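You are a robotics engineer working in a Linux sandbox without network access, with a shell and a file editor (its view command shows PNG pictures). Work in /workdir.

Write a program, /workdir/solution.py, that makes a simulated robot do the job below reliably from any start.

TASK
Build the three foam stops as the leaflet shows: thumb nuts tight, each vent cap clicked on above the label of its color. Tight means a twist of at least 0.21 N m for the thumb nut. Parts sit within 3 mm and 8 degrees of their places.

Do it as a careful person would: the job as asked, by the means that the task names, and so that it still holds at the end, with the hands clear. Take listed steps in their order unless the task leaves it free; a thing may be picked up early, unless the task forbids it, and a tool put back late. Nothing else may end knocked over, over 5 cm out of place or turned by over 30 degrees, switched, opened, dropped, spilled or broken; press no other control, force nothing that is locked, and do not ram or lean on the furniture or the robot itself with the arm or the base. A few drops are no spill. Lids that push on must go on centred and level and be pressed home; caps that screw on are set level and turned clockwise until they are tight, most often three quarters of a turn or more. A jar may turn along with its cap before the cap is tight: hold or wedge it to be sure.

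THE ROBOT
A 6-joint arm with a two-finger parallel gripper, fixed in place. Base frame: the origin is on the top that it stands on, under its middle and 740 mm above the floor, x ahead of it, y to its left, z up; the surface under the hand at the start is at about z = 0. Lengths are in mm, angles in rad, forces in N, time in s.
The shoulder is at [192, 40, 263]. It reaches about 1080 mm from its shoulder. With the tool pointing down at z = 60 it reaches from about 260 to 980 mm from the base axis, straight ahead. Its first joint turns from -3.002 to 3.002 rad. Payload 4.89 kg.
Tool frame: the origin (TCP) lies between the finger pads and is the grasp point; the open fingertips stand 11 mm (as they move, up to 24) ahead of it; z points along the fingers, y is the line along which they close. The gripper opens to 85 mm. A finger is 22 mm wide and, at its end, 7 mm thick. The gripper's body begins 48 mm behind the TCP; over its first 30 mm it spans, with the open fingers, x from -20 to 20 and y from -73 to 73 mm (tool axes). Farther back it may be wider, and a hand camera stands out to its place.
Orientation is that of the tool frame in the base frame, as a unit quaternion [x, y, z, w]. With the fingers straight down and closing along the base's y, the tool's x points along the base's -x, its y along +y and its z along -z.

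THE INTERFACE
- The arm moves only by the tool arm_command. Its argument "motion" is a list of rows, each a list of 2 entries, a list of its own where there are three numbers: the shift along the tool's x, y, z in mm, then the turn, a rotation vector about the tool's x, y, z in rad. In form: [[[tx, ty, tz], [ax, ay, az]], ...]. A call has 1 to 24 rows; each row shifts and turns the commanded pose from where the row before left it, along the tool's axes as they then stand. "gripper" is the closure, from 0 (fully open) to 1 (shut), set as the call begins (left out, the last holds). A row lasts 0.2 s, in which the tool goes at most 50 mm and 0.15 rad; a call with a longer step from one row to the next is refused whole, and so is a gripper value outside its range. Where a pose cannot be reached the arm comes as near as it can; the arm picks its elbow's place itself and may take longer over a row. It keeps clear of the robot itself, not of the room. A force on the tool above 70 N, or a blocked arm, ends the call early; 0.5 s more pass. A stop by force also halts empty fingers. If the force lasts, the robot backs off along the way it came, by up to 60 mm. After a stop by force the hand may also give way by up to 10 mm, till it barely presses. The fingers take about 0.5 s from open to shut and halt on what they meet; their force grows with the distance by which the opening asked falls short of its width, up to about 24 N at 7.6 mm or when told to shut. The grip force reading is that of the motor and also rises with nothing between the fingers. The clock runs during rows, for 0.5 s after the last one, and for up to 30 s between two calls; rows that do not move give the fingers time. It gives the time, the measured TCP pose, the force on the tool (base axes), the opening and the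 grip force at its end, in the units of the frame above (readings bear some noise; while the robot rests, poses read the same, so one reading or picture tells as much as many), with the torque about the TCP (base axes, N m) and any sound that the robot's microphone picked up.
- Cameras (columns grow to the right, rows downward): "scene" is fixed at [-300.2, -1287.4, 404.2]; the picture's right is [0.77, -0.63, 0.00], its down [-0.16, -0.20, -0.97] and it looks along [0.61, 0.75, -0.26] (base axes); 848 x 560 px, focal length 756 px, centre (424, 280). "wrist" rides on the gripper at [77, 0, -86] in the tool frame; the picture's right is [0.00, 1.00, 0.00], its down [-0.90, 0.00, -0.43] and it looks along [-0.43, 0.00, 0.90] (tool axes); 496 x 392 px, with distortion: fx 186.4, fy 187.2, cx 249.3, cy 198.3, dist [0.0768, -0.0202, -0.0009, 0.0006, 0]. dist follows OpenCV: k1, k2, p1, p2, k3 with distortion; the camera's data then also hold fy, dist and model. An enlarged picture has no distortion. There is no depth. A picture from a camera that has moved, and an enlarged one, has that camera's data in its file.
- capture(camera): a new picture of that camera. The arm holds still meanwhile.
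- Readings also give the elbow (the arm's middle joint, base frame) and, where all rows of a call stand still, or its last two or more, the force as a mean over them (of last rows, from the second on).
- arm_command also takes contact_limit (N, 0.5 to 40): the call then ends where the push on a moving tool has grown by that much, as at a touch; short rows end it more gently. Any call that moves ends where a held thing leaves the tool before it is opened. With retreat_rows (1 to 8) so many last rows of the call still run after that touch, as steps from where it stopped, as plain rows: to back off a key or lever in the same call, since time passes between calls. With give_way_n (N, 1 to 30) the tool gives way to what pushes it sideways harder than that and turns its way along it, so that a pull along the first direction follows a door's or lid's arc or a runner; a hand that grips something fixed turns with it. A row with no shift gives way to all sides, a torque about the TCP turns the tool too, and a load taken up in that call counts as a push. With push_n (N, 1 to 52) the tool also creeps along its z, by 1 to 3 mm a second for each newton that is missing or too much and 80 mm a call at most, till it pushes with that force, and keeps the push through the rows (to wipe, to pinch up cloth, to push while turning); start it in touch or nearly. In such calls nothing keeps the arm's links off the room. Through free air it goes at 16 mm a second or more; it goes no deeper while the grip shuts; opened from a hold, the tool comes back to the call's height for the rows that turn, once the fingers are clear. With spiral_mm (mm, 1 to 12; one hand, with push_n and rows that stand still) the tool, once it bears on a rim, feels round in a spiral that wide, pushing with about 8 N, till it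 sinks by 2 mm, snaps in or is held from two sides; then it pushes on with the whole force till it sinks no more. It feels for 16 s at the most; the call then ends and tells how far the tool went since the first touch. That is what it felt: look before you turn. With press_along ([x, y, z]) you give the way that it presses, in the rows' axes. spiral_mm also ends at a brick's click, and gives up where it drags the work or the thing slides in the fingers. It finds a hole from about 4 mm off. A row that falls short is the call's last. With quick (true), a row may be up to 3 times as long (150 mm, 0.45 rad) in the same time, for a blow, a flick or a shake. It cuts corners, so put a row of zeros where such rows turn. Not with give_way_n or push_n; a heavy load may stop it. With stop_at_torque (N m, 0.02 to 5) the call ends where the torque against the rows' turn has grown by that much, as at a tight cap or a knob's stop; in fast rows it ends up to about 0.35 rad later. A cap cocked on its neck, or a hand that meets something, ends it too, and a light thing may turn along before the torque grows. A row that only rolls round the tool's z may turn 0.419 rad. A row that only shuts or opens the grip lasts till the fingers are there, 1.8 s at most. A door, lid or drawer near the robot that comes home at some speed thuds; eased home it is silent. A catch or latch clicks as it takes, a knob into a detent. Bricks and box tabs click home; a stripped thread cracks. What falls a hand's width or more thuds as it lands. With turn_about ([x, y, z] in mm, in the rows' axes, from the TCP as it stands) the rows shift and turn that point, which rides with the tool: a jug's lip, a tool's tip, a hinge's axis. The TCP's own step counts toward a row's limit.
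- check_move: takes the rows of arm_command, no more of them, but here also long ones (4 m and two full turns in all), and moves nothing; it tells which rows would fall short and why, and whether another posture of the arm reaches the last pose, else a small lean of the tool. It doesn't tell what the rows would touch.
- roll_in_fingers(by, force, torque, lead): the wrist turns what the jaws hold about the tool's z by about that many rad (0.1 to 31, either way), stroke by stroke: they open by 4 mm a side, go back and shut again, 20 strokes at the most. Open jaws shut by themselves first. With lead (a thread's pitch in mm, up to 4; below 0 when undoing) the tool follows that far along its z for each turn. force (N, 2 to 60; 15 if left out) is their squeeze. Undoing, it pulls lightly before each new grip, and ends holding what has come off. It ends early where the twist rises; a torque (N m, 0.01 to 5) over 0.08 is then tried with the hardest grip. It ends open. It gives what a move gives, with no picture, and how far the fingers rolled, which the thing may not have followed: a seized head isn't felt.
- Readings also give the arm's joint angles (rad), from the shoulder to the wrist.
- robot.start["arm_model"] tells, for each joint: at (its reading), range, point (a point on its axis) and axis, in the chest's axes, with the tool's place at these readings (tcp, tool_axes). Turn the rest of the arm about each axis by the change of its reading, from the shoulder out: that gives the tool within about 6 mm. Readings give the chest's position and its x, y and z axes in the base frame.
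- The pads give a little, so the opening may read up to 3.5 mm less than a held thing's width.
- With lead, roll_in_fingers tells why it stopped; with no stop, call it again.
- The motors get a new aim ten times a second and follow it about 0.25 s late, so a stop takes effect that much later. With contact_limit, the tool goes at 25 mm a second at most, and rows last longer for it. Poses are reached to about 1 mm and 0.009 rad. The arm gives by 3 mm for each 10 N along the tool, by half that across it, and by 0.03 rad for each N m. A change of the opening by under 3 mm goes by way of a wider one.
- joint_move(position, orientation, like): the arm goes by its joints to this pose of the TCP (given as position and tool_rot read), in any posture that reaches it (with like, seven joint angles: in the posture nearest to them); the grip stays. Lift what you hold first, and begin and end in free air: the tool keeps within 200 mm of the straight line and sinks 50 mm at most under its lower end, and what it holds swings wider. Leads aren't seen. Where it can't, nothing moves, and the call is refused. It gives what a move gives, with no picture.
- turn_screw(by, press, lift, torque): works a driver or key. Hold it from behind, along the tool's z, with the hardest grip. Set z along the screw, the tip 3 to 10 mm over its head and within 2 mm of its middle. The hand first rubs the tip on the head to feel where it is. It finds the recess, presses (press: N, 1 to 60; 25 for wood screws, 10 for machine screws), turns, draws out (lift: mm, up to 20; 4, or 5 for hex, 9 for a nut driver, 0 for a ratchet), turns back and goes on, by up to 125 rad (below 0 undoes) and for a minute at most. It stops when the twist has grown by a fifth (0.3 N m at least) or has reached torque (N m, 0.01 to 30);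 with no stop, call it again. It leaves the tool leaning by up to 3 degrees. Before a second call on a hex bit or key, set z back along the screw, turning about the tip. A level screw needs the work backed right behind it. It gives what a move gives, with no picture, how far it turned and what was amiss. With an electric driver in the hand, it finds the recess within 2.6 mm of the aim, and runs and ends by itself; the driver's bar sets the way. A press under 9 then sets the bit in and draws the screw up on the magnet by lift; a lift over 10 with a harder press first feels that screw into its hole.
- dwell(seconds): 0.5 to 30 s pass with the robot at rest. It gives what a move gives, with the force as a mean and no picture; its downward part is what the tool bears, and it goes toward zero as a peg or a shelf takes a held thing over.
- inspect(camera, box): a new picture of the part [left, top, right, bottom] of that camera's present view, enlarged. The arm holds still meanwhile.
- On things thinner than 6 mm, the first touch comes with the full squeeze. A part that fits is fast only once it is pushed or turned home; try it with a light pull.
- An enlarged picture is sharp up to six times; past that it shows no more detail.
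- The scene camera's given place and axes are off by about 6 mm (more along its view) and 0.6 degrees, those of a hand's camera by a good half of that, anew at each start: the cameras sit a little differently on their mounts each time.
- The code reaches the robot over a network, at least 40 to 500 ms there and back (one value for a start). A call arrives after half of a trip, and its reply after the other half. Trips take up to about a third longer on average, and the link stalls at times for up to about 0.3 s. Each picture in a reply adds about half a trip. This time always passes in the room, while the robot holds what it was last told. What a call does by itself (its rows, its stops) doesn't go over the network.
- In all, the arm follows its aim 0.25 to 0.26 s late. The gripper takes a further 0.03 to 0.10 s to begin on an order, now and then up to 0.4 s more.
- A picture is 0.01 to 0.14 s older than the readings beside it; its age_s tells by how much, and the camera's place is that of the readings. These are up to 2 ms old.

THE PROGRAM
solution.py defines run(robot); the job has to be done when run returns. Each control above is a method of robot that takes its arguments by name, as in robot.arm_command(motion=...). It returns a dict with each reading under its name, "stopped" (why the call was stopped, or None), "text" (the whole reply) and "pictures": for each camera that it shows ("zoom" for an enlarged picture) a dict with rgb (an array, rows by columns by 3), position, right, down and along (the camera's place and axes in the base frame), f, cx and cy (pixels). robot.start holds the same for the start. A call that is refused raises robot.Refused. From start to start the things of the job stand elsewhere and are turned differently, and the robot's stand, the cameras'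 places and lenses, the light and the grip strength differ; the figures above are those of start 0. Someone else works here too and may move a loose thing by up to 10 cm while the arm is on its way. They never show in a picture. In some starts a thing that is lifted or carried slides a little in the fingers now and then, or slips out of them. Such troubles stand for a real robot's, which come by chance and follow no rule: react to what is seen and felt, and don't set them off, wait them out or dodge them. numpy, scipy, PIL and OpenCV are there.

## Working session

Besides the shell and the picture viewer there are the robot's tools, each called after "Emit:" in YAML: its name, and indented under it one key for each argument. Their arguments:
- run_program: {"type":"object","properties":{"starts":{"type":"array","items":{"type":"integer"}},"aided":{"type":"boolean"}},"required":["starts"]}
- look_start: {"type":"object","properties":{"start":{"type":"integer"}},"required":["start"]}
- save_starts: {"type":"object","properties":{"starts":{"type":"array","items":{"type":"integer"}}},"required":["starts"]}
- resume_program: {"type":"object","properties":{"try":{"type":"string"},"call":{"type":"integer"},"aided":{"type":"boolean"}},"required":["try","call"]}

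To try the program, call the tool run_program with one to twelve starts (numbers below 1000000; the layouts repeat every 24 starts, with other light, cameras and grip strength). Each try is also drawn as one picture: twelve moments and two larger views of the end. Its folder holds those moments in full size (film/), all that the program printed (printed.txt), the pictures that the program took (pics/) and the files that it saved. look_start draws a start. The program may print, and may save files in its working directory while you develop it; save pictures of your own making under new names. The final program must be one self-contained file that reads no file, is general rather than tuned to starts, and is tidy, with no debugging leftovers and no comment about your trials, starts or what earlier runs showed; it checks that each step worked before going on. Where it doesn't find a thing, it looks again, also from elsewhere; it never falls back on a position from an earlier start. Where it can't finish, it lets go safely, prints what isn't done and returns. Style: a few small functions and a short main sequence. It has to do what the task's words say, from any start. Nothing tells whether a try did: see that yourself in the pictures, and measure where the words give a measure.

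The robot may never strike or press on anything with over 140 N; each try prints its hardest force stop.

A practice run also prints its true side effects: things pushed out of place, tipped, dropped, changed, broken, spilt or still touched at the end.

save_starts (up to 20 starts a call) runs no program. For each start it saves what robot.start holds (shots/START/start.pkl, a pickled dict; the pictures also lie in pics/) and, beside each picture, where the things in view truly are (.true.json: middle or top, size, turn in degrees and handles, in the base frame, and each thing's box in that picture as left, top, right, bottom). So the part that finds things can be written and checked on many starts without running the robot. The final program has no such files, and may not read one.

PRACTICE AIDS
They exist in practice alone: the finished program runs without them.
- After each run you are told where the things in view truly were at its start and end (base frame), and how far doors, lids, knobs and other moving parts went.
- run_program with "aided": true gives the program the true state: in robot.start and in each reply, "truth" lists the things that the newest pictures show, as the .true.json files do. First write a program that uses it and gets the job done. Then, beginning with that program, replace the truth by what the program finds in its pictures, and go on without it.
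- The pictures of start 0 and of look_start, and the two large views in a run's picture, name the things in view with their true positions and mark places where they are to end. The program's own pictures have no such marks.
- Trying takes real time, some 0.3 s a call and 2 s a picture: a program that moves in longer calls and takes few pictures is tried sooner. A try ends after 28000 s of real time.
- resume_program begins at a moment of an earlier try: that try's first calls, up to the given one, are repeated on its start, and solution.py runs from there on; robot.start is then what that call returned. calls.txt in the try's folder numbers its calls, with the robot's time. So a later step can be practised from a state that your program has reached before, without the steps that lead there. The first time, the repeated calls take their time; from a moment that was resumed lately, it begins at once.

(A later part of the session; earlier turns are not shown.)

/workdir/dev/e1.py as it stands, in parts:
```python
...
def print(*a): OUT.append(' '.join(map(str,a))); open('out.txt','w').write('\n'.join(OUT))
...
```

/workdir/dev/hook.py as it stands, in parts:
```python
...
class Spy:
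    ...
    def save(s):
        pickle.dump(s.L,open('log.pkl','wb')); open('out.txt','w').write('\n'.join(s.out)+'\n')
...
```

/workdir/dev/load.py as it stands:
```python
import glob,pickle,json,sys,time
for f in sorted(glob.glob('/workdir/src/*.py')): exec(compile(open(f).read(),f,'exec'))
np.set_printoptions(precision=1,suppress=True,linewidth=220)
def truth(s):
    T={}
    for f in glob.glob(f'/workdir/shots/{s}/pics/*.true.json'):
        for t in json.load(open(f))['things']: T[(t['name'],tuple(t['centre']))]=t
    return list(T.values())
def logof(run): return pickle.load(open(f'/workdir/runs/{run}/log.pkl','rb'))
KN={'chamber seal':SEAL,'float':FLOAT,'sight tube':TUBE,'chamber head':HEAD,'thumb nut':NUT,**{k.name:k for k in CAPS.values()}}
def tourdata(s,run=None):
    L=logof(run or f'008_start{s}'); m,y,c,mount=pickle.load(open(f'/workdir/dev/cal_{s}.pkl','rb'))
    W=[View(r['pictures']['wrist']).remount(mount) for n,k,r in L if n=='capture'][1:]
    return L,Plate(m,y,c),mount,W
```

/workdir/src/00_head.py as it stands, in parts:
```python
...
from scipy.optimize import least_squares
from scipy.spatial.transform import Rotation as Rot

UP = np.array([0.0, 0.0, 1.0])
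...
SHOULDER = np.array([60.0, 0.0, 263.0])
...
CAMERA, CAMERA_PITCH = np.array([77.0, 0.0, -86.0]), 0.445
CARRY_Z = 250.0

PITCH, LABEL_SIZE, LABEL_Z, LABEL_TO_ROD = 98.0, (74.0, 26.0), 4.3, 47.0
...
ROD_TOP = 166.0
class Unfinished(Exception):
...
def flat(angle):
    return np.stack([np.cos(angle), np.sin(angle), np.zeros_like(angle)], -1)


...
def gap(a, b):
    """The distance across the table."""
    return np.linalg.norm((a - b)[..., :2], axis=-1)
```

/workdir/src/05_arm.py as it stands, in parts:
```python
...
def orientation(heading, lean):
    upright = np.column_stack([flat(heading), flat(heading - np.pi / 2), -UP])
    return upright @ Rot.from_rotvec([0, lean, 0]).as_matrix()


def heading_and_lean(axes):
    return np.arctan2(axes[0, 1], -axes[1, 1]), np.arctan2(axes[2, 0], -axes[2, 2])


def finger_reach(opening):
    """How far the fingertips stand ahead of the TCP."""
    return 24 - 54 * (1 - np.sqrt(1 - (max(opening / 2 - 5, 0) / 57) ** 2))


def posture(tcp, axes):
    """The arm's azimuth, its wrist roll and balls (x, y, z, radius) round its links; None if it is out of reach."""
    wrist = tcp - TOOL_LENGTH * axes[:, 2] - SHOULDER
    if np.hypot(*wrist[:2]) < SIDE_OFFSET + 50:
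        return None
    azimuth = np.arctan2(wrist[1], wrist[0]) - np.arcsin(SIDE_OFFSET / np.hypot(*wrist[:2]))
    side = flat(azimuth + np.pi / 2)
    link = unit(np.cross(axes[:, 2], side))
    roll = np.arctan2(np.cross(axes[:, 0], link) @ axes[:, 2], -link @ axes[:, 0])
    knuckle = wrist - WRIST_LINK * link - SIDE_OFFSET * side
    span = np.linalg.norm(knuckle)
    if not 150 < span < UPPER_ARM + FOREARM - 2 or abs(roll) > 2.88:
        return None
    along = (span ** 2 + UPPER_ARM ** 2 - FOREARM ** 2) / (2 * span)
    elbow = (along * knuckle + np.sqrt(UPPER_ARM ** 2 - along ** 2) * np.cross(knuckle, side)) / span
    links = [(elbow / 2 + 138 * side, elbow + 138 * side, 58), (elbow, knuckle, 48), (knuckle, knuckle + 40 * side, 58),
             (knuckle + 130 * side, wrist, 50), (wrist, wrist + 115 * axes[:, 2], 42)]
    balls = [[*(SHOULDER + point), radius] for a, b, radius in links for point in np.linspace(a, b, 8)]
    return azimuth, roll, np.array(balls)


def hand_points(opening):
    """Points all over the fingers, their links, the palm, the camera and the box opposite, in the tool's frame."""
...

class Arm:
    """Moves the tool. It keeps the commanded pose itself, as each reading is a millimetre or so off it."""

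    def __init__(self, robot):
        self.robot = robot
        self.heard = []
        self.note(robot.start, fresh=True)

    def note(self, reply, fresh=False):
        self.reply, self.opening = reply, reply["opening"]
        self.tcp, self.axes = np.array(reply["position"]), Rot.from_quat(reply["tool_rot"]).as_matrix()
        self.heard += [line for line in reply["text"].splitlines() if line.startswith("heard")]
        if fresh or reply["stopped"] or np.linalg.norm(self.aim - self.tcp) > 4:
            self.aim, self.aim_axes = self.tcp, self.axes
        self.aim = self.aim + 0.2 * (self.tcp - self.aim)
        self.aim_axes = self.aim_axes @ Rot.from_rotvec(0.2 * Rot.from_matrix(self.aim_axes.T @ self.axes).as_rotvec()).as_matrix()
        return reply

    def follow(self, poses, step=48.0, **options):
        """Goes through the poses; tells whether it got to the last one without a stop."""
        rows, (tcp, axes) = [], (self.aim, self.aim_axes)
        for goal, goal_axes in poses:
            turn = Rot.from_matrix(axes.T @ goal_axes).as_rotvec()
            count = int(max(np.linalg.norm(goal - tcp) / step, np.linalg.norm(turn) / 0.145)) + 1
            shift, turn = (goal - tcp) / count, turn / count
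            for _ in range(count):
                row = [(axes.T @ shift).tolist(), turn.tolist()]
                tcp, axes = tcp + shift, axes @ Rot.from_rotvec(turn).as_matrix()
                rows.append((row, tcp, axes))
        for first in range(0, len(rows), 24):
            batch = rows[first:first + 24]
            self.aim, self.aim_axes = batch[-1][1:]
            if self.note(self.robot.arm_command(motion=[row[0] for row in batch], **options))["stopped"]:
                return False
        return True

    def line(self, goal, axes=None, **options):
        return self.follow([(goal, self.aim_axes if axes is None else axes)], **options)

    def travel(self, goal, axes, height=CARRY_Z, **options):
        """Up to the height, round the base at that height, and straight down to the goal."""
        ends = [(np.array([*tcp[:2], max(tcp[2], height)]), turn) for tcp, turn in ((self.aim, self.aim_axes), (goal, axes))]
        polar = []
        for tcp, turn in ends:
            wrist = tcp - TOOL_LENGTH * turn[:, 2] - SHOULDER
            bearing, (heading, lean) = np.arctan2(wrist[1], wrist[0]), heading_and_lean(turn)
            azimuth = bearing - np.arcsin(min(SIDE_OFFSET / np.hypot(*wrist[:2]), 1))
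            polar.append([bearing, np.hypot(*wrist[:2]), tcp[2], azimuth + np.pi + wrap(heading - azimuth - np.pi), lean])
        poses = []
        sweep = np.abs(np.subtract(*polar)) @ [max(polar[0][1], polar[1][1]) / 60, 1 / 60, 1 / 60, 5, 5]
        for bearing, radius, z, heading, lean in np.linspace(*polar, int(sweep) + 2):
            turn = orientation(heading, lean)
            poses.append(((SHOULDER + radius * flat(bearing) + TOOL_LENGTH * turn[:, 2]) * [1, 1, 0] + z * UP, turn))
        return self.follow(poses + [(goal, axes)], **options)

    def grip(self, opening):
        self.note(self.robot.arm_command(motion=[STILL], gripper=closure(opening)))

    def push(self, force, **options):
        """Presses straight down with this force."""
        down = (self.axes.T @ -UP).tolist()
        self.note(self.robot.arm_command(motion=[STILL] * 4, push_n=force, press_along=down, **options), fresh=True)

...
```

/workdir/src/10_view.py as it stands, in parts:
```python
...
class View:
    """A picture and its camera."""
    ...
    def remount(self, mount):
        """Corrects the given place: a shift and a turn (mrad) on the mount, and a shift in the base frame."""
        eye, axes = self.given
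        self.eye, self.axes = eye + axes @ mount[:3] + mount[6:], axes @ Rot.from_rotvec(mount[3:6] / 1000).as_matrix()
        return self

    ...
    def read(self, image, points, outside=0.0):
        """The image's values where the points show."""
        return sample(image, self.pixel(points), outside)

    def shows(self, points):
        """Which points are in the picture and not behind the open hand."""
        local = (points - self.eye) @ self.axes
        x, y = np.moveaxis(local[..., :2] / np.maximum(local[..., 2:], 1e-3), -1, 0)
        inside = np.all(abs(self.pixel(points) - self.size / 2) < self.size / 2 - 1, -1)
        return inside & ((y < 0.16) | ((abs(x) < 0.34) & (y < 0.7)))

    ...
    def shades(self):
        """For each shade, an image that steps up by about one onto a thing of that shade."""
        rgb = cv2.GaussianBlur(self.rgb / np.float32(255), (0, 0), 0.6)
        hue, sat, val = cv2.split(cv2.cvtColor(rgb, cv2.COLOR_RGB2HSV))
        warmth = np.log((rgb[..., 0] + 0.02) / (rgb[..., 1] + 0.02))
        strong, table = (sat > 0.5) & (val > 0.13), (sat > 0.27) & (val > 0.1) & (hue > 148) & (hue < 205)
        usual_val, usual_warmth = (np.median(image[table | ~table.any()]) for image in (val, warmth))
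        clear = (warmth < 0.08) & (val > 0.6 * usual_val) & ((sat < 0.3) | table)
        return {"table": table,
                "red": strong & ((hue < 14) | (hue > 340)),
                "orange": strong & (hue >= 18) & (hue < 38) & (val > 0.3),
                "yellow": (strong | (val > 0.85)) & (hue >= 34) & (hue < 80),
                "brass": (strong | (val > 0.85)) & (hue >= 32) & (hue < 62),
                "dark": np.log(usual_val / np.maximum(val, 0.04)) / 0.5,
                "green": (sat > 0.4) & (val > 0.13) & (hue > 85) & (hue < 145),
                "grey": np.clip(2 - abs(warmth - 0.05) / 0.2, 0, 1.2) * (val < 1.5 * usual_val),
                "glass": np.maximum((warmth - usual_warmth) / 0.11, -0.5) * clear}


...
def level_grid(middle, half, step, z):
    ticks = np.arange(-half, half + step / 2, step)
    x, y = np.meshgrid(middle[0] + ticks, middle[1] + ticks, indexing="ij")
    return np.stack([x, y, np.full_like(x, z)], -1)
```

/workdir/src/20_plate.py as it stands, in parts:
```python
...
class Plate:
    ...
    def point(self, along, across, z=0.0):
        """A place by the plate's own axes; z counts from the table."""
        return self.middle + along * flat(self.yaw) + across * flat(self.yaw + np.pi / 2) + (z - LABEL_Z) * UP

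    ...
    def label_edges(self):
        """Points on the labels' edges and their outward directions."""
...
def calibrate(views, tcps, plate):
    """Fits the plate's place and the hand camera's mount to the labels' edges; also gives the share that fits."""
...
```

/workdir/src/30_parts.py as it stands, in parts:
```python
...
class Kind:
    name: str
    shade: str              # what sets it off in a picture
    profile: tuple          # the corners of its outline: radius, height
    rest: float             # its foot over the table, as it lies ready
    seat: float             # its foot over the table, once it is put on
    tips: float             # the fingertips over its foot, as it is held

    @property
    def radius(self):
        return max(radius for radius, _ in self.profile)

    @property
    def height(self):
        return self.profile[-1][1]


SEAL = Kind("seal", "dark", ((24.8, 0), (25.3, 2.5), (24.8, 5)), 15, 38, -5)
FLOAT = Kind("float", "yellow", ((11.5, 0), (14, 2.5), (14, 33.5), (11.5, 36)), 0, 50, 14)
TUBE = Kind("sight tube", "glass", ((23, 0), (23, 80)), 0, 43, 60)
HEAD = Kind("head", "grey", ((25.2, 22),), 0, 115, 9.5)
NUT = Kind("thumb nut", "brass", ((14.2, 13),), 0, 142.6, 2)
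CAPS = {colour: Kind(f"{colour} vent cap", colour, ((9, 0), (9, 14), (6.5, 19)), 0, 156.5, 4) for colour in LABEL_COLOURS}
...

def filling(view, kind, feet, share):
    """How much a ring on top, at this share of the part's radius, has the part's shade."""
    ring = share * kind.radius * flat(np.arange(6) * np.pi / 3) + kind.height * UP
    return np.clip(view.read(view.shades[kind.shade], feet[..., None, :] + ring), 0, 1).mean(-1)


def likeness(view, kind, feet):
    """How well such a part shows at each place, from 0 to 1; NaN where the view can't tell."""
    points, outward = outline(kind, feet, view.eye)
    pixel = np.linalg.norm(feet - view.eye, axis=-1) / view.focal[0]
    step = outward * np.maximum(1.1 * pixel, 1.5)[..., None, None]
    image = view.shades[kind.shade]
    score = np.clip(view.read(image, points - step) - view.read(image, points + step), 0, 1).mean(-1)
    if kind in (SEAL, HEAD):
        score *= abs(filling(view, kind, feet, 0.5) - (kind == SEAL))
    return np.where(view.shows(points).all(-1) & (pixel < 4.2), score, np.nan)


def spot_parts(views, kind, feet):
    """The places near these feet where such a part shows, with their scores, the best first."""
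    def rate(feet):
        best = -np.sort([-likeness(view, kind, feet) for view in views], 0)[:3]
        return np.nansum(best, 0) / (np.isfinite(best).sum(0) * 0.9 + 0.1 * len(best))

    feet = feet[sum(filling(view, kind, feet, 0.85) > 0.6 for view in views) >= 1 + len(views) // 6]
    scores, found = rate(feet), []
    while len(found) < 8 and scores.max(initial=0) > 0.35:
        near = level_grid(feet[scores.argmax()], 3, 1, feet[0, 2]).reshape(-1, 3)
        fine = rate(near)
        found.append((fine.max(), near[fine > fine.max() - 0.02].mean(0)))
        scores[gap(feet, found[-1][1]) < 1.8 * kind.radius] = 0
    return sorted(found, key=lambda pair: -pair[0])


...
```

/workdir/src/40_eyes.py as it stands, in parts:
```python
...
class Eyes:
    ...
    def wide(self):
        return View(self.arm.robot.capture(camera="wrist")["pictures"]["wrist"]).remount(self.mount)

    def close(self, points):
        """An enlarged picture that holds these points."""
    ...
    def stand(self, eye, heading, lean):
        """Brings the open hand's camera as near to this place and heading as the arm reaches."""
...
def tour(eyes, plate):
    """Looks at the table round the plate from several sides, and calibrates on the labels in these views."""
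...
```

```bash
cd /workdir && cat > dev/t2.py <<'E'
exec(open('/workdir/dev/load.py').read())
from PIL import Image
ims=[]
for s in (6,10):
    L,pl,mount,W=tourdata(s)
    g=level_grid([0,0],300,1,103)
    for v in W:
        if v.shows(np.array([[150,0,103.],[120,150,103],[120,-150,103]])).sum()>=2:
            im=np.dstack([v.read(v.rgb[...,c],g) for c in range(3)]); im=(255*(im/255)**.5).astype(np.uint8)
            for t in range(0,601,50): cv2.line(im,(t,0),(t,600),(255,255,0) if t==300 else (90,90,200),1); cv2.line(im,(0,t),(600,t),(255,255,0) if t==300 else (90,90,200),1)
            ims.append(im)
print(len(ims))
L,pl,mount,W=tourdata(7)
z=[View(r['pictures']['zoom']).remount(mount) for n,k,r in L if n=='inspect'][:8]
a,b=np.meshgrid(np.arange(-200,200,1/3),np.arange(130,-70,-1/3)); g=pl.point(a[...,None],b[...,None],4)
v=z[4]; im=np.dstack([v.read(v.rgb[...,c],g) for c in range(3)]); im=(255*(im/255)**.6).astype(np.uint8)
for t in range(0,1201,150): cv2.line(im,(t,0),(t,600),(90,90,250),1)
for t in range(90,601,150): cv2.line(im,(0,t),(1200,t),(90,90,250),1)
Image.fromarray(np.vstack([np.hstack([i[:600,:600] for i in (ims[0],ims[-1])]),im])).save('dev/m1.png')
E
python dev/t2.py
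```

```text
4
```

View /workdir/dev/m1.png

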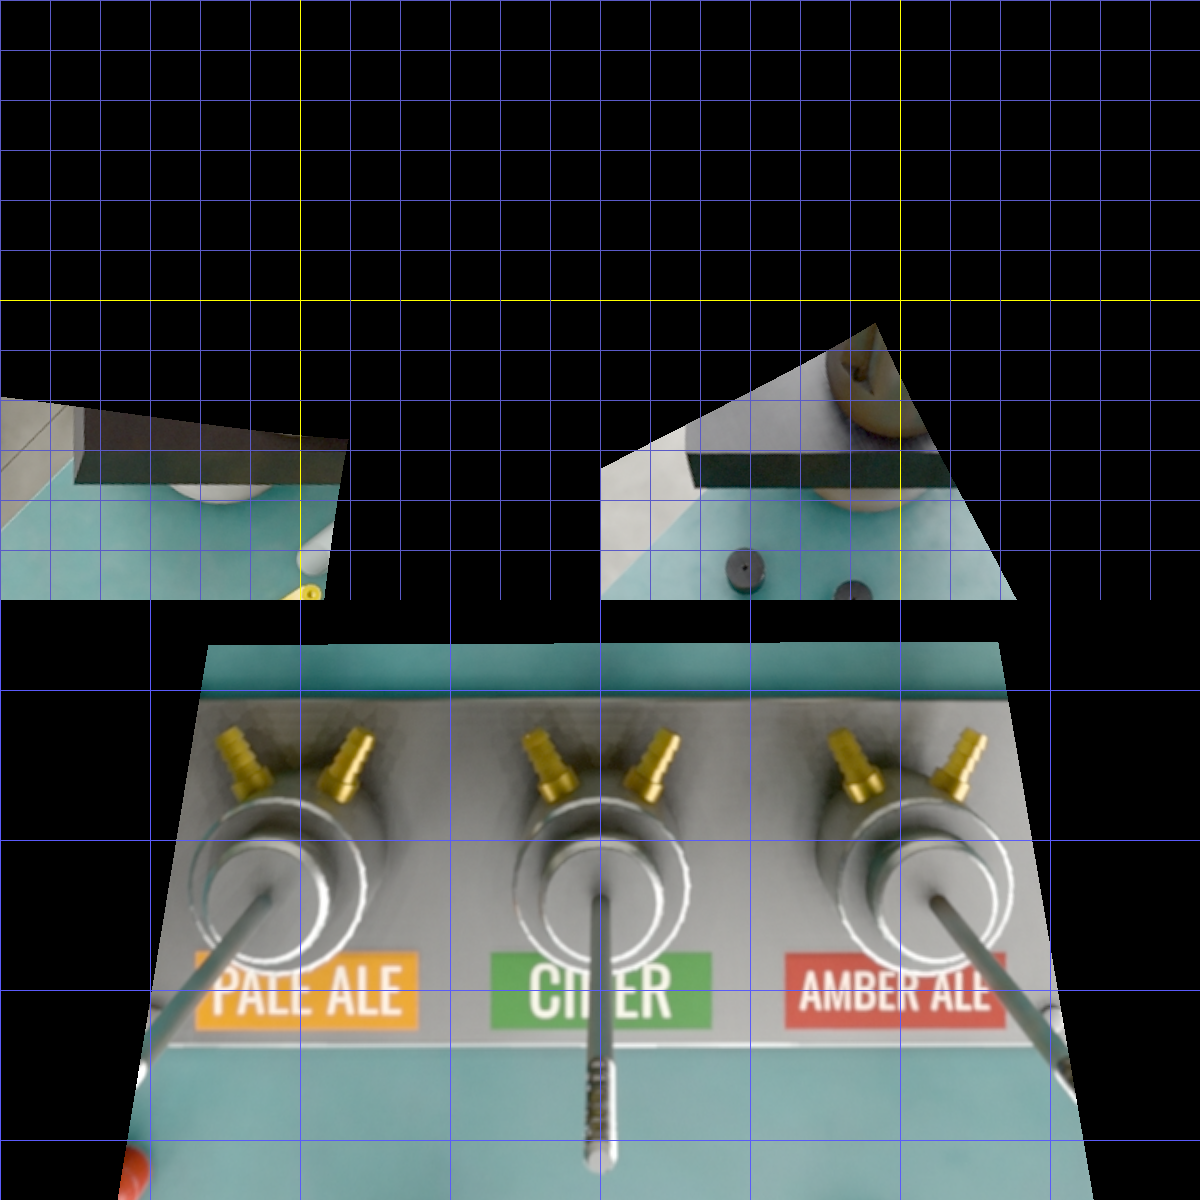

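```bash
cd /workdir && python - <<'E'
p='/workdir/src/30_parts.py'; s=open(p).read()
s=s.replace('((14.2, 13),)','((14.2, 12.5),)').replace('((25.2, 22),)','((25.1, 22),)')
s=s.replace('''def filling(view, kind, feet, share):
    """How much a ring on top, at this share of the part's radius, has the part's shade."""
    ring = share * kind.radius * flat(np.arange(6) * np.pi / 3) + kind.height * UP
    return np.clip(view.read(view.shades[kind.shade], feet[..., None, :] + ring), 0, 1).mean(-1)
''','''def ring_shade(view, shade, middles, radius):
    """How much of this shade a level ring shows, from 0 to 1."""
    ring = middles[..., None, :] + radius * flat(np.arange(6) * np.pi / 3)
    return np.clip(view.read(view.shades[shade], ring), 0, 1).mean(-1)
''').replace('''abs(filling(view, kind, feet, 0.5) - (kind == SEAL))''','''abs(ring_shade(view, "grey", feet + kind.height * UP, 12) - (kind == SEAL))''')
s=s.replace('''    feet = feet[sum(filling(view, kind, feet, 0.85) > 0.6 for view in views) >= 1 + len(views) // 6]
''','''    votes = sum(ring_shade(view, kind.shade, feet + kind.height * UP, 0.85 * kind.radius) > 0.6 for view in views)
    feet = feet[votes >= 1 + len(views) // 6]
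''').replace("[:3]\n","[:4]\n")
s=s.replace("    profile: tuple          # the corners of its outline: radius, height","    profile: tuple          # the corners (radius, height) of what shows in that shade")
s=s.replace("    tips: float             # the fingertips over its foot, as it is held\n","    tips: float             # the fingertips over its foot, as it is held\n    lean: float = 0.0       # the best lean of the hand\n")
s=s.replace("15, 38, -5)","15, 38, -5, 0.5)").replace("0, 50, 14)","0, 50, 14, 0.5)")
open(p,'w').write(s)

p='/workdir/src/00_head.py'; s=open(p).read()
s=s.replace("CARRY_Z = 250.0","LEAST_AZIMUTH = -1.86       # beyond it the forearm meets the post on the robot's stand\nSTAND = (-140, 150, -215, 215, 105)     # from and to x, from and to y, top\nCARRY_Z = 230.0")
s=s.replace("from scipy.spatial.transform","from scipy.spatial.distance import cdist\nfrom scipy.spatial.transform")
open(p,'w').write(s)

p='/workdir/src/05_arm.py'; s=open(p).read()
s=s.replace("abs(roll) > 2.88:","abs(roll) > 2.88 or azimuth < LEAST_AZIMUTH:")
s=s.replace('''    """The arm's azimuth, its wrist roll and balls (x, y, z, radius) round its links; None if it is out of reach."""''','''    """The wrist's roll and balls (x, y, z, radius) round the arm's links; None if the pose is out of reach."""''')
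s=s.replace('''    balls = [[*(SHOULDER + point), radius] for a, b, radius in links for point in np.linspace(a, b, 8)]
    return azimuth, roll, np.array(balls)''','''    starts, ends = (np.array([[*(SHOULDER + link[end]), link[2]] for link in links]) for end in (0, 1))
    return roll, np.linspace(starts, ends, 10).reshape(-1, 4)''')
a=s.index('class Arm:'); b=s.index('    def line(')
s=s[:a]+'''class Arm:
    """Moves the tool. Rows count from the commanded pose, so this keeps an estimate of it: the aim."""

    def __init__(self, robot):
        self.robot = robot
        self.heard = []
        self.note(robot.start, fresh=True)

    def note(self, reply, fresh=False):
        self.reply, self.opening = reply, reply["opening"]
        self.tcp, self.axes = np.array(reply["position"]), Rot.from_quat(reply["tool_rot"]).as_matrix()
        self.heard += [line for line in reply["text"].splitlines() if line.startswith("heard")]
        self.halted = bool(reply["stopped"]) or "out of reach" in reply["text"]
        if fresh or self.halted:
            self.aim, self.aim_axes, self.doubt = self.tcp, self.axes, 1.0
        trust = self.doubt / (self.doubt + 1)
        self.aim, self.doubt = self.aim + trust * (self.tcp - self.aim), trust
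        self.aim_axes = self.aim_axes @ Rot.from_rotvec(0.25 * turn_between(self.aim_axes, self.axes)).as_matrix()

    def follow(self, poses, step=48.0, **options):
        """Goes through the poses; tells whether it got to the last one."""
        rows, tcp, axes = [], self.aim, self.aim_axes
        for goal, goal_axes in poses:
            turn = turn_between(axes, goal_axes)
            count = int(max(np.linalg.norm(goal - tcp) / step, np.linalg.norm(turn) / 0.145)) + 1
            shift, turn = (goal - tcp) / count, turn / count
            for _ in range(count):
                row = [(axes.T @ shift).tolist(), turn.tolist()]
                tcp, axes = tcp + shift, axes @ Rot.from_rotvec(turn).as_matrix()
                rows.append((row, tcp, axes))
        for first in range(0, len(rows), 24):
            batch = rows[first:first + 24]
            self.doubt += 0.03 + (np.linalg.norm(batch[-1][1] - self.aim) / 150) ** 2
            self.aim, self.aim_axes = batch[-1][1:]
            self.note(self.robot.arm_command(motion=[row[0] for row in batch], **options))
            if self.halted:
                return False
        return True

'''+s[b:]
s=s.replace('''def finger_reach''','''def turn_between(axes, other):
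    return Rot.from_matrix(axes.T @ other).as_rotvec()


def finger_reach''')
s=s.replace('''        return self.follow(poses + [(goal, axes)], **options)
''','''        return self.follow(poses + [(goal, axes)], **options)

    def settle(self, goal, axes):
        """Corrects the pose till it reads close to the goal."""
        for _ in range(3):
            if gap(self.tcp, goal) > 0.5 or abs(self.tcp[2] - goal[2]) > 1:
                self.doubt += 0.3
                self.line(goal, axes)
''')
open(p,'w').write(s)

p='/workdir/src/40_eyes.py'; s=open(p).read()
a=s.index('def tour')
s=s[:a]+'''def tour(eyes, plate, aside=0.0):
    """Stands the camera at places all round the plate, one after the other."""
    for along, across, z, heading, lean in ((0, -120, 380, 1.6, 0.45), (260, -140, 430, 1.9, 0.45), (280, 150, 430, 1.4, 0.0),
                                            (220, 310, 430, -1.7, 0.45), (0, 190, 380, -2.6, 0.2), (-220, 310, 430, -1.4, 0.45),
                                            (-280, 150, 430, 1.7, 0.0), (-260, -140, 430, 1.2, 0.45)):
        if eyes.stand(plate.point(along * (1 + aside), across + 100 * aside, z), plate.yaw + heading + aside, lean):
            yield eyes.wide()


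def measure_plate(eyes, plate):
    """Calibrates on the labels during a tour; gives the plate's exact place and the tour's views."""
    wides, closes, tcps = [], [], []
    rim = plate.label_edges()[0]
    for aside in (0.0, 0.3):
        for view in tour(eyes, plate, aside):
            wides.append(view)
            if view.shows(rim).mean() > 0.6:
                closes.append(eyes.close(rim))
                tcps.append(eyes.arm.tcp)
        if len(closes) >= 4:
            exact, eyes.mount, share = calibrate(closes, tcps, plate)
            if share > 0.6:
                return exact, [view.remount(eyes.mount) for view in wides]
    raise Unfinished("the plate's place could not be measured")
'''
open(p,'w').write(s)
E
cat > src/50_bench.py <<'E'


# ---------------------------------------------------------------- what stands where

class Bench:
    """Knows the loose parts, what is built, and all else on the table as upright posts (x, y, radius, top)."""

    def __init__(self, eyes, plate, views):
        self.eyes, self.plate = eyes, plate
        self.built = [[], [], []]
        self.mistaken = []
        self.survey(views)

    def steps(self):
        """The parts in the leaflet's order, with their stations."""
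        rounds = [[kind] * 3 for kind in (SEAL, FLOAT, TUBE, HEAD, NUT)] + [[CAPS[colour] for colour in self.plate.colours]]
        return [(kind, station) for kinds in rounds for station, kind in enumerate(kinds)]

    def missing(self):
        return [(kind, station) for kind, station in self.steps() if kind not in self.built[station]]

    def survey(self, views):
        along, across = np.mgrid[-640:641:4, -320:481:4]
        ground = self.plate.point(along[..., None], across[..., None])
        on_plate = (abs(along) < 162) & (across > -22) & (across < 100)
        table = np.max([view.read(view.shades["table"], ground) for view in views], 0) > 0.5
        hull = cv2.fillConvexPoly(np.zeros(table.shape, np.uint8), cv2.convexHull(np.argwhere(table.T)), 1) > 0
        self.loose = []
        for kind in (TUBE, FLOAT, HEAD, SEAL, *CAPS.values(), NUT):
            self.add_parts(views, kind, ground[hull & ~on_plate] + kind.rest * UP)
        depth = 4 * ndimage.distance_transform_edt(ndimage.binary_opening(hull & ~table & ~on_plate))
        tops = np.minimum(50 + 1.4 * depth, 240) * (depth > 0)
        wood = np.sum([view.read(view.shades["wood"], ground + 10 * UP) > 0.5 for view in views], 0) > len(views) / 4
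        rail = ndimage.binary_dilation(wood, iterations=6) & (depth < 40)
        tops = np.where(rail, np.where(depth > 20, SEAL.rest, 6 * (depth > 0)), tops)
        for kind, foot in self.loose:
            if kind != SEAL:
                tops[gap(ground, foot) < kind.radius + 14] = 0
        tops[on_plate] = LABEL_Z
        x1, x2, y1, y2, top = STAND
        chosen = (tops > 0) & ((depth < 25) & ~ndimage.binary_erosion(on_plate) | (along % 16 + across % 16 == 0))
        self.fixed = np.vstack([np.column_stack([ground[chosen][:, :2], np.full(chosen.sum(), 2), tops[chosen]]),
                                [[x, y, 10, top] for x in np.linspace(x1, x2 - 10, 20) for y in np.linspace(y1 + 10, y2 - 10, 30)]])

    def add_parts(self, views, kind, feet):
        wanted = sum(other == kind for other, _ in self.missing())
        for score, foot in spot_parts(views, kind, feet) if wanted else []:
            taken = any(gap(foot, place) < kind.radius + other.radius - 6 for other, place in self.loose)
            mistaken = any(other == kind and gap(foot, place) < 6 for other, place in self.mistaken)
            if wanted and score > 0.55 and not taken and not mistaken:
                self.loose.append((kind, foot))
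                wanted -= 1

    def posts(self, but_part=None, but_station=None):
        posts = [[*foot[:2], kind.radius, foot[2] + kind.height] for kind, foot in self.loose if foot is not but_part]
        for station, kinds in enumerate(self.built):
            if station != but_station:
                rod = self.plate.rod(station)
                shapes = [(5, ROD_TOP), (19, 50), (28, 38)] + [(kind.radius, kind.seat + kind.height) for kind in kinds]
                posts += [[*rod[:2], radius, top] for radius, top in shapes]
                posts += [[*(rod + 40 * flat(self.plate.yaw + turn))[:2], 12, 28] for turn in (1.1, 2.05)]
        return np.vstack([self.fixed, *posts])


# ---------------------------------------------------------------- choosing how to hold a part

def clearance(points, radii, posts):
    across = cdist(points[:, :2], posts[:, :2]) - posts[:, 2]
    above = points[:, 2:] - posts[:, 3]
    distance = np.hypot(np.maximum(across, 0), np.maximum(above, 0)) + np.minimum(np.maximum(across, above), 0)
    return (distance.min(1, initial=100) - radii).min()


def held_foot(kind, lean):
    """Where the part's foot is to be in the tool's frame: by the lower corner of the fingertips."""
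    beside_corner = 11 * max(1 - lean / 0.85, 0) * np.cos(lean)
    return np.array([-11, 0, finger_reach(2 * kind.radius)]) + np.array([beside_corner, 0, -kind.tips]) @ orientation(0.0, lean)


def shortfall(kind, lean):
    """How far over its seat a part must be let go, lest the hand meet the rod's tip."""
    points = (hand_points(2 * kind.radius) - held_foot(kind, lean)) @ orientation(0.0, lean).T
    over_rod = points[gap(points, 0) < 7.5]
    return max(ROD_TOP + 2 - kind.seat - over_rod[:, 2].min(initial=ROD_TOP), 0)


def best_heading(kind, foot, lean, posts):
    """The least awkward heading for holding the part at this place, after its cost."""
    hand = np.vstack([hand_points(2 * kind.radius + extra) for extra in (0, GAPE)])
    near = posts[gap(posts, foot) - posts[:, 2] < 90 + 1.2 * np.maximum(posts[:, 3] - foot[2] - 10, 0).clip(0, 130)]
    tall = posts[posts[:, 3] > foot[2] + 20]
    choices = [(np.inf, 0.0)]
    for heading in np.radians(np.arange(0, 360, 7.5)):
        axes = orientation(heading, lean)
        tcp = foot - axes @ held_foot(kind, lean)
        low, high = posture(tcp, axes), posture(tcp + (CARRY_FOOT - foot[2]) * UP, axes)
        if low and high:
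            roll, balls = low
            by_hand = clearance(tcp + hand @ axes.T, 0, near)
            by_links = min(clearance(balls[:, :3], balls[:, 3], tall), (balls[:, 2] - balls[:, 3]).min())
            choices.append((abs(roll) / 3 + max(12 - by_hand, 0) ** 2 / 6 + max(30 - by_links, 0) ** 2 / 20, heading))
    return min(choices)


def plan(bench, kind, foot, station):
    """The tool's axes for picking the part up, and for putting it on."""
    here, there = bench.posts(but_part=foot), bench.posts(but_part=foot, but_station=station)
    seat = bench.plate.rod(station) + kind.seat * UP
    choices = [(np.inf, None, None)]
    for lean in sorted((0.0, 0.15, 0.3, 0.4, 0.5, 0.6, 0.7, 0.8), key=lambda lean: abs(lean - kind.lean)):
        cost = 10 * abs(lean - kind.lean) + shortfall(kind, lean) * (1.0 if kind == SEAL else 0.1)
        if cost < choices[0][0]:
            (pick_cost, pick), (put_cost, put) = best_heading(kind, foot, lean, here), best_heading(kind, seat, lean, there)
            choices.append((cost + pick_cost + put_cost, orientation(pick, lean), orientation(put, lean)))
            choices.sort(key=lambda choice: choice[0])
    return choices[0]
E
python - <<'E'
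p='/workdir/src/10_view.py'; s=open(p).read()
s=s.replace('''                "green":''','''                "wood": (sat > 0.45) & (hue > 12) & (hue < 38) & (val < 1.5 * usual_val),
                "green":''')
open(p,'w').write(s)
p='/workdir/src/00_head.py'; s=open(p).read()
s=s.replace("CARRY_Z = 230.0","CARRY_Z, CARRY_FOOT = 250.0, 195.0      # how high the empty hand and a part's foot travel\nGAPE = 16.0                 # how much wider than a part the fingers open")
open(p,'w').write(s)
E
cat > dev/t_bench.py <<'E'
exec(open('/workdir/dev/load.py').read())
from PIL import Image
ims=[]
for s in (0,6,7,10):
    L,pl,mount,W=tourdata(s); t0=time.time(); b=Bench(None,pl,W); print('start',s,'%.1fs'%(time.time()-t0),len(b.fixed),len(b.loose))
    im=np.zeros((820,1300,3),np.uint8)
    for x,y,r,top in sorted(b.posts().tolist(),key=lambda p:p[3]):
        d=np.array([x,y,0])-pl.middle; c=cv2.applyColorMap(np.uint8([[min(40+top*1.5,255)]]),cv2.COLORMAP_JET)[0,0][::-1].tolist()
        cv2.circle(im,(int(650+d@flat(pl.yaw)),int(490-d@flat(pl.yaw+np.pi/2))),int(r),c,-1)
    ims.append(im)
    for kind,st in b.steps():
        c=[f for k,f in b.loose if k==kind]
        if not c: print('  none',kind.name); continue
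        f=min(c,key=lambda f:gap(f,SHOULDER)); t0=time.time(); cost,A,B=plan(b,kind,f,st)
        if A is None: print('  FAIL',kind.name,f)
        elif cost>3 or time.time()-t0>3: print('  %-16s'%kind.name,f,'r %.0f cost %.1f'%(gap(f,SHOULDER),cost),np.degrees(heading_and_lean(A)),np.degrees(heading_and_lean(B)),'%.1fs'%(time.time()-t0))
        b.loose=[(k,g) for k,g in b.loose if g is not f]; b.built[st].append(kind)
Image.fromarray(np.vstack([np.hstack(ims[:2]),np.hstack(ims[2:])])).resize((1950,1230)).save('dev/m1.png')
for k in (SEAL,FLOAT,TUBE,HEAD): print(k.name,[round(shortfall(k,l)) for l in (0,.15,.3,.4,.5,.6,.7,.8)])
E
python dev/t_bench.py
```

```text
start 0 15.1s 8378 17Traceback (most recent call last):
  File "/workdir/dev/t_bench.py", line 14, in <module>
    f=min(c,key=lambda f:gap(f,SHOULDER)); t0=time.time(); cost,A,B=plan(b,kind,f,st)
                                                                    ~~~~^^^^^^^^^^^^^
  File "/workdir/src/50_bench.py", line 113, in plan
    (pick_cost, pick), (put_cost, put) = best_heading(kind, foot, lean, here), best_heading(kind, seat, lean, there)
                                         ~~~~~~~~~~~~^^^^^^^^^^^^^^^^^^^^^^^^
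  File "/workdir/src/50_bench.py", line 90, in best_heading
    near = posts[gap(posts, foot) - posts[:, 2] < 90 + 1.2 * np.maximum(posts[:, 3] - foot[2] - 10, 0).clip(0, 130)]
                 ~~~^^^^^^^^^^^^^
  File "/workdir/src/00_head.py", line 51, in gap
    return np.linalg.norm((a - b)[..., :2], axis=-1)
                           ~~^~~
ValueError: operands could not be broadcast together with shapes (8409,4) (3,) 
```

View /workdir/dev/m1.png

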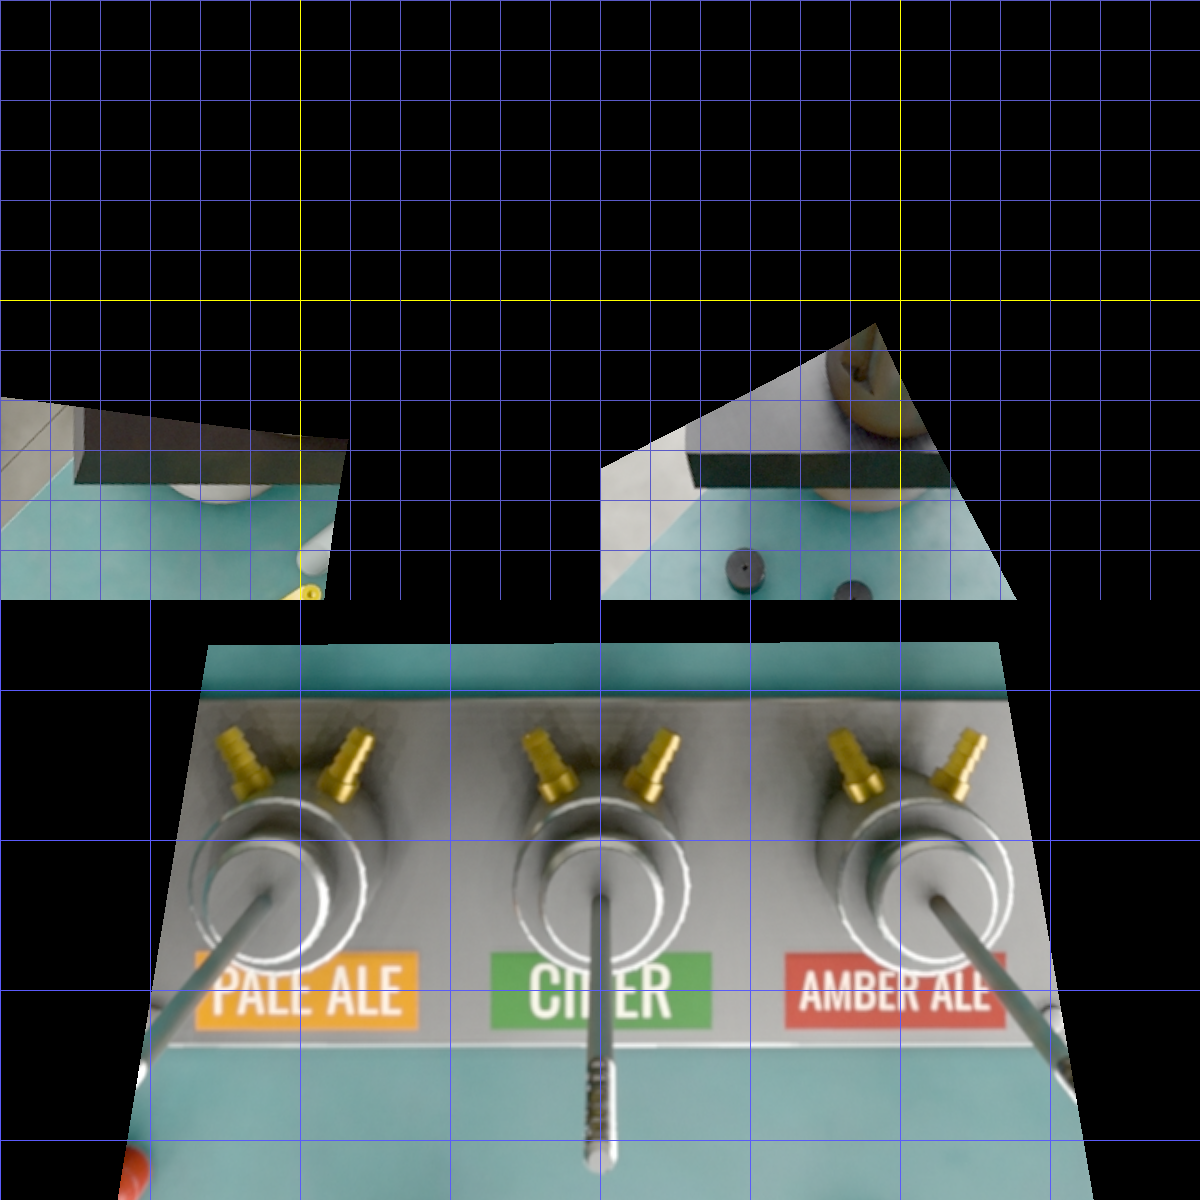

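```bash
cd /workdir && sed -i 's/gap(posts, foot) - posts/gap(posts[:, :3], foot) - posts/' src/50_bench.py && python dev/t_bench.py
```

```text
start 0 14.7s 8378 17
  seal             [ 321.6 -803.5   15.1] r 845 cost 12.1 [-135.    28.6] [157.5  28.6] 7.2s
  seal             [ 319.5 -872.9   15.1] r 911 cost 11.4 [-127.5   28.6] [157.5  28.6] 11.9s
  none seal
  thumb nut        [ 126.1 -610.     0.1] r 614 cost 11.2 [ 0.  22.9] [90.  22.9] 9.5s
  thumb nut        [ 493.6 -853.     0.1] r 957 cost 3.9 [-45.   17.2] [90.  17.2] 2.5s
  green vent cap   [ 437.6 -476.     0.1] r 608 cost 0.4 [180.   0.] [90.  0.] 5.8s
  red vent cap     [ 431.3 -422.3    0.1] r 562 cost 0.3 [172.5   0. ] [90.  0.] 6.3s
start 6 32.8s 6590 18
  seal             [643.6 -16.2  15.2] r 584 cost 10.3 [142.5  28.6] [-157.5   28.6] 22.5s
  seal             [688.2 -70.4  15.2] r 632 cost 10.3 [165.   28.6] [-157.5   28.6] 23.6s
  seal             [ 732.1 -124.7   15.2] r 684 cost 10.1 [157.5  28.6] [142.5  28.6] 16.9s
  sight tube       [180.8 121.9   0.2] r 172 cost 4.1 [-172.5   22.9] [150.   22.9] 2.7s
  orange vent cap  [492.  143.8   0.2] r 455 cost 0.0 [180.   0.] [150.   0.] 3.8s
start 7 16.8s 7499 18
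  seal             [787.1 454.9  15. ] r 858 cost 11.2 [135.   28.6] [-112.5   28.6] 12.3s
  seal             [855.2 438.3  15. ] r 908 cost 11.5 [-45.   28.6] [-112.5   28.6] 9.3s
  seal             [923.1 421.4  15. ] r 960 cost 11.6 [-30.   28.6] [-172.5   28.6] 4.7s
  float            [696.  431.7   0. ] r 769 cost 0.1 [-172.5   28.6] [-172.5   28.6] 3.3s
  head             [976.7 254.    0. ] r 951 cost 3.7 [60.  17.2] [-172.5   17.2] 1.6s
  thumb nut        [1077.2  264.9    0. ] r 1051 cost 8.0 [30.  40.1] [165.   40.1] 4.0s
  green vent cap   [620.3 457.7   0. ] r 723 cost 0.1 [-135.    0.] [-165.    0.] 4.3s
start 10 16.9s 5455 18
  seal             [ 331.7 -238.1   15.1] r 361 cost 10.6 [75.  28.6] [-172.5   28.6] 8.5s
  seal             [ 383.9 -196.2   15.1] r 379 cost 10.8 [82.5 28.6] [157.5  28.6] 12.7s
  seal             [ 437.9 -151.8   15.1] r 407 cost 10.7 [180.   28.6] [157.5  28.6] 9.9s
  head             [241.3 -26.6   0.1] r 183 cost 4.1 [150.   22.9] [-172.5   22.9] 2.2s
  head             [ 202.4 -161.     0.1] r 215 cost 4.3 [180.   22.9] [180.   22.9] 2.3s
  red vent cap     [490.3 238.5   0.1] r 492 cost 11.7 [-45.   17.2] [172.5  17.2] 8.1s
seal [67, 64, 63, 60, 0, 1, 0, 0]
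float [33, 30, 27, 26, 0, 0, 0, 0]
sight tube [0, 0, 0, 0, 0, 0, 0, 0]
head [0, 0, 0, 0, 0, 0, 0, 0]
```

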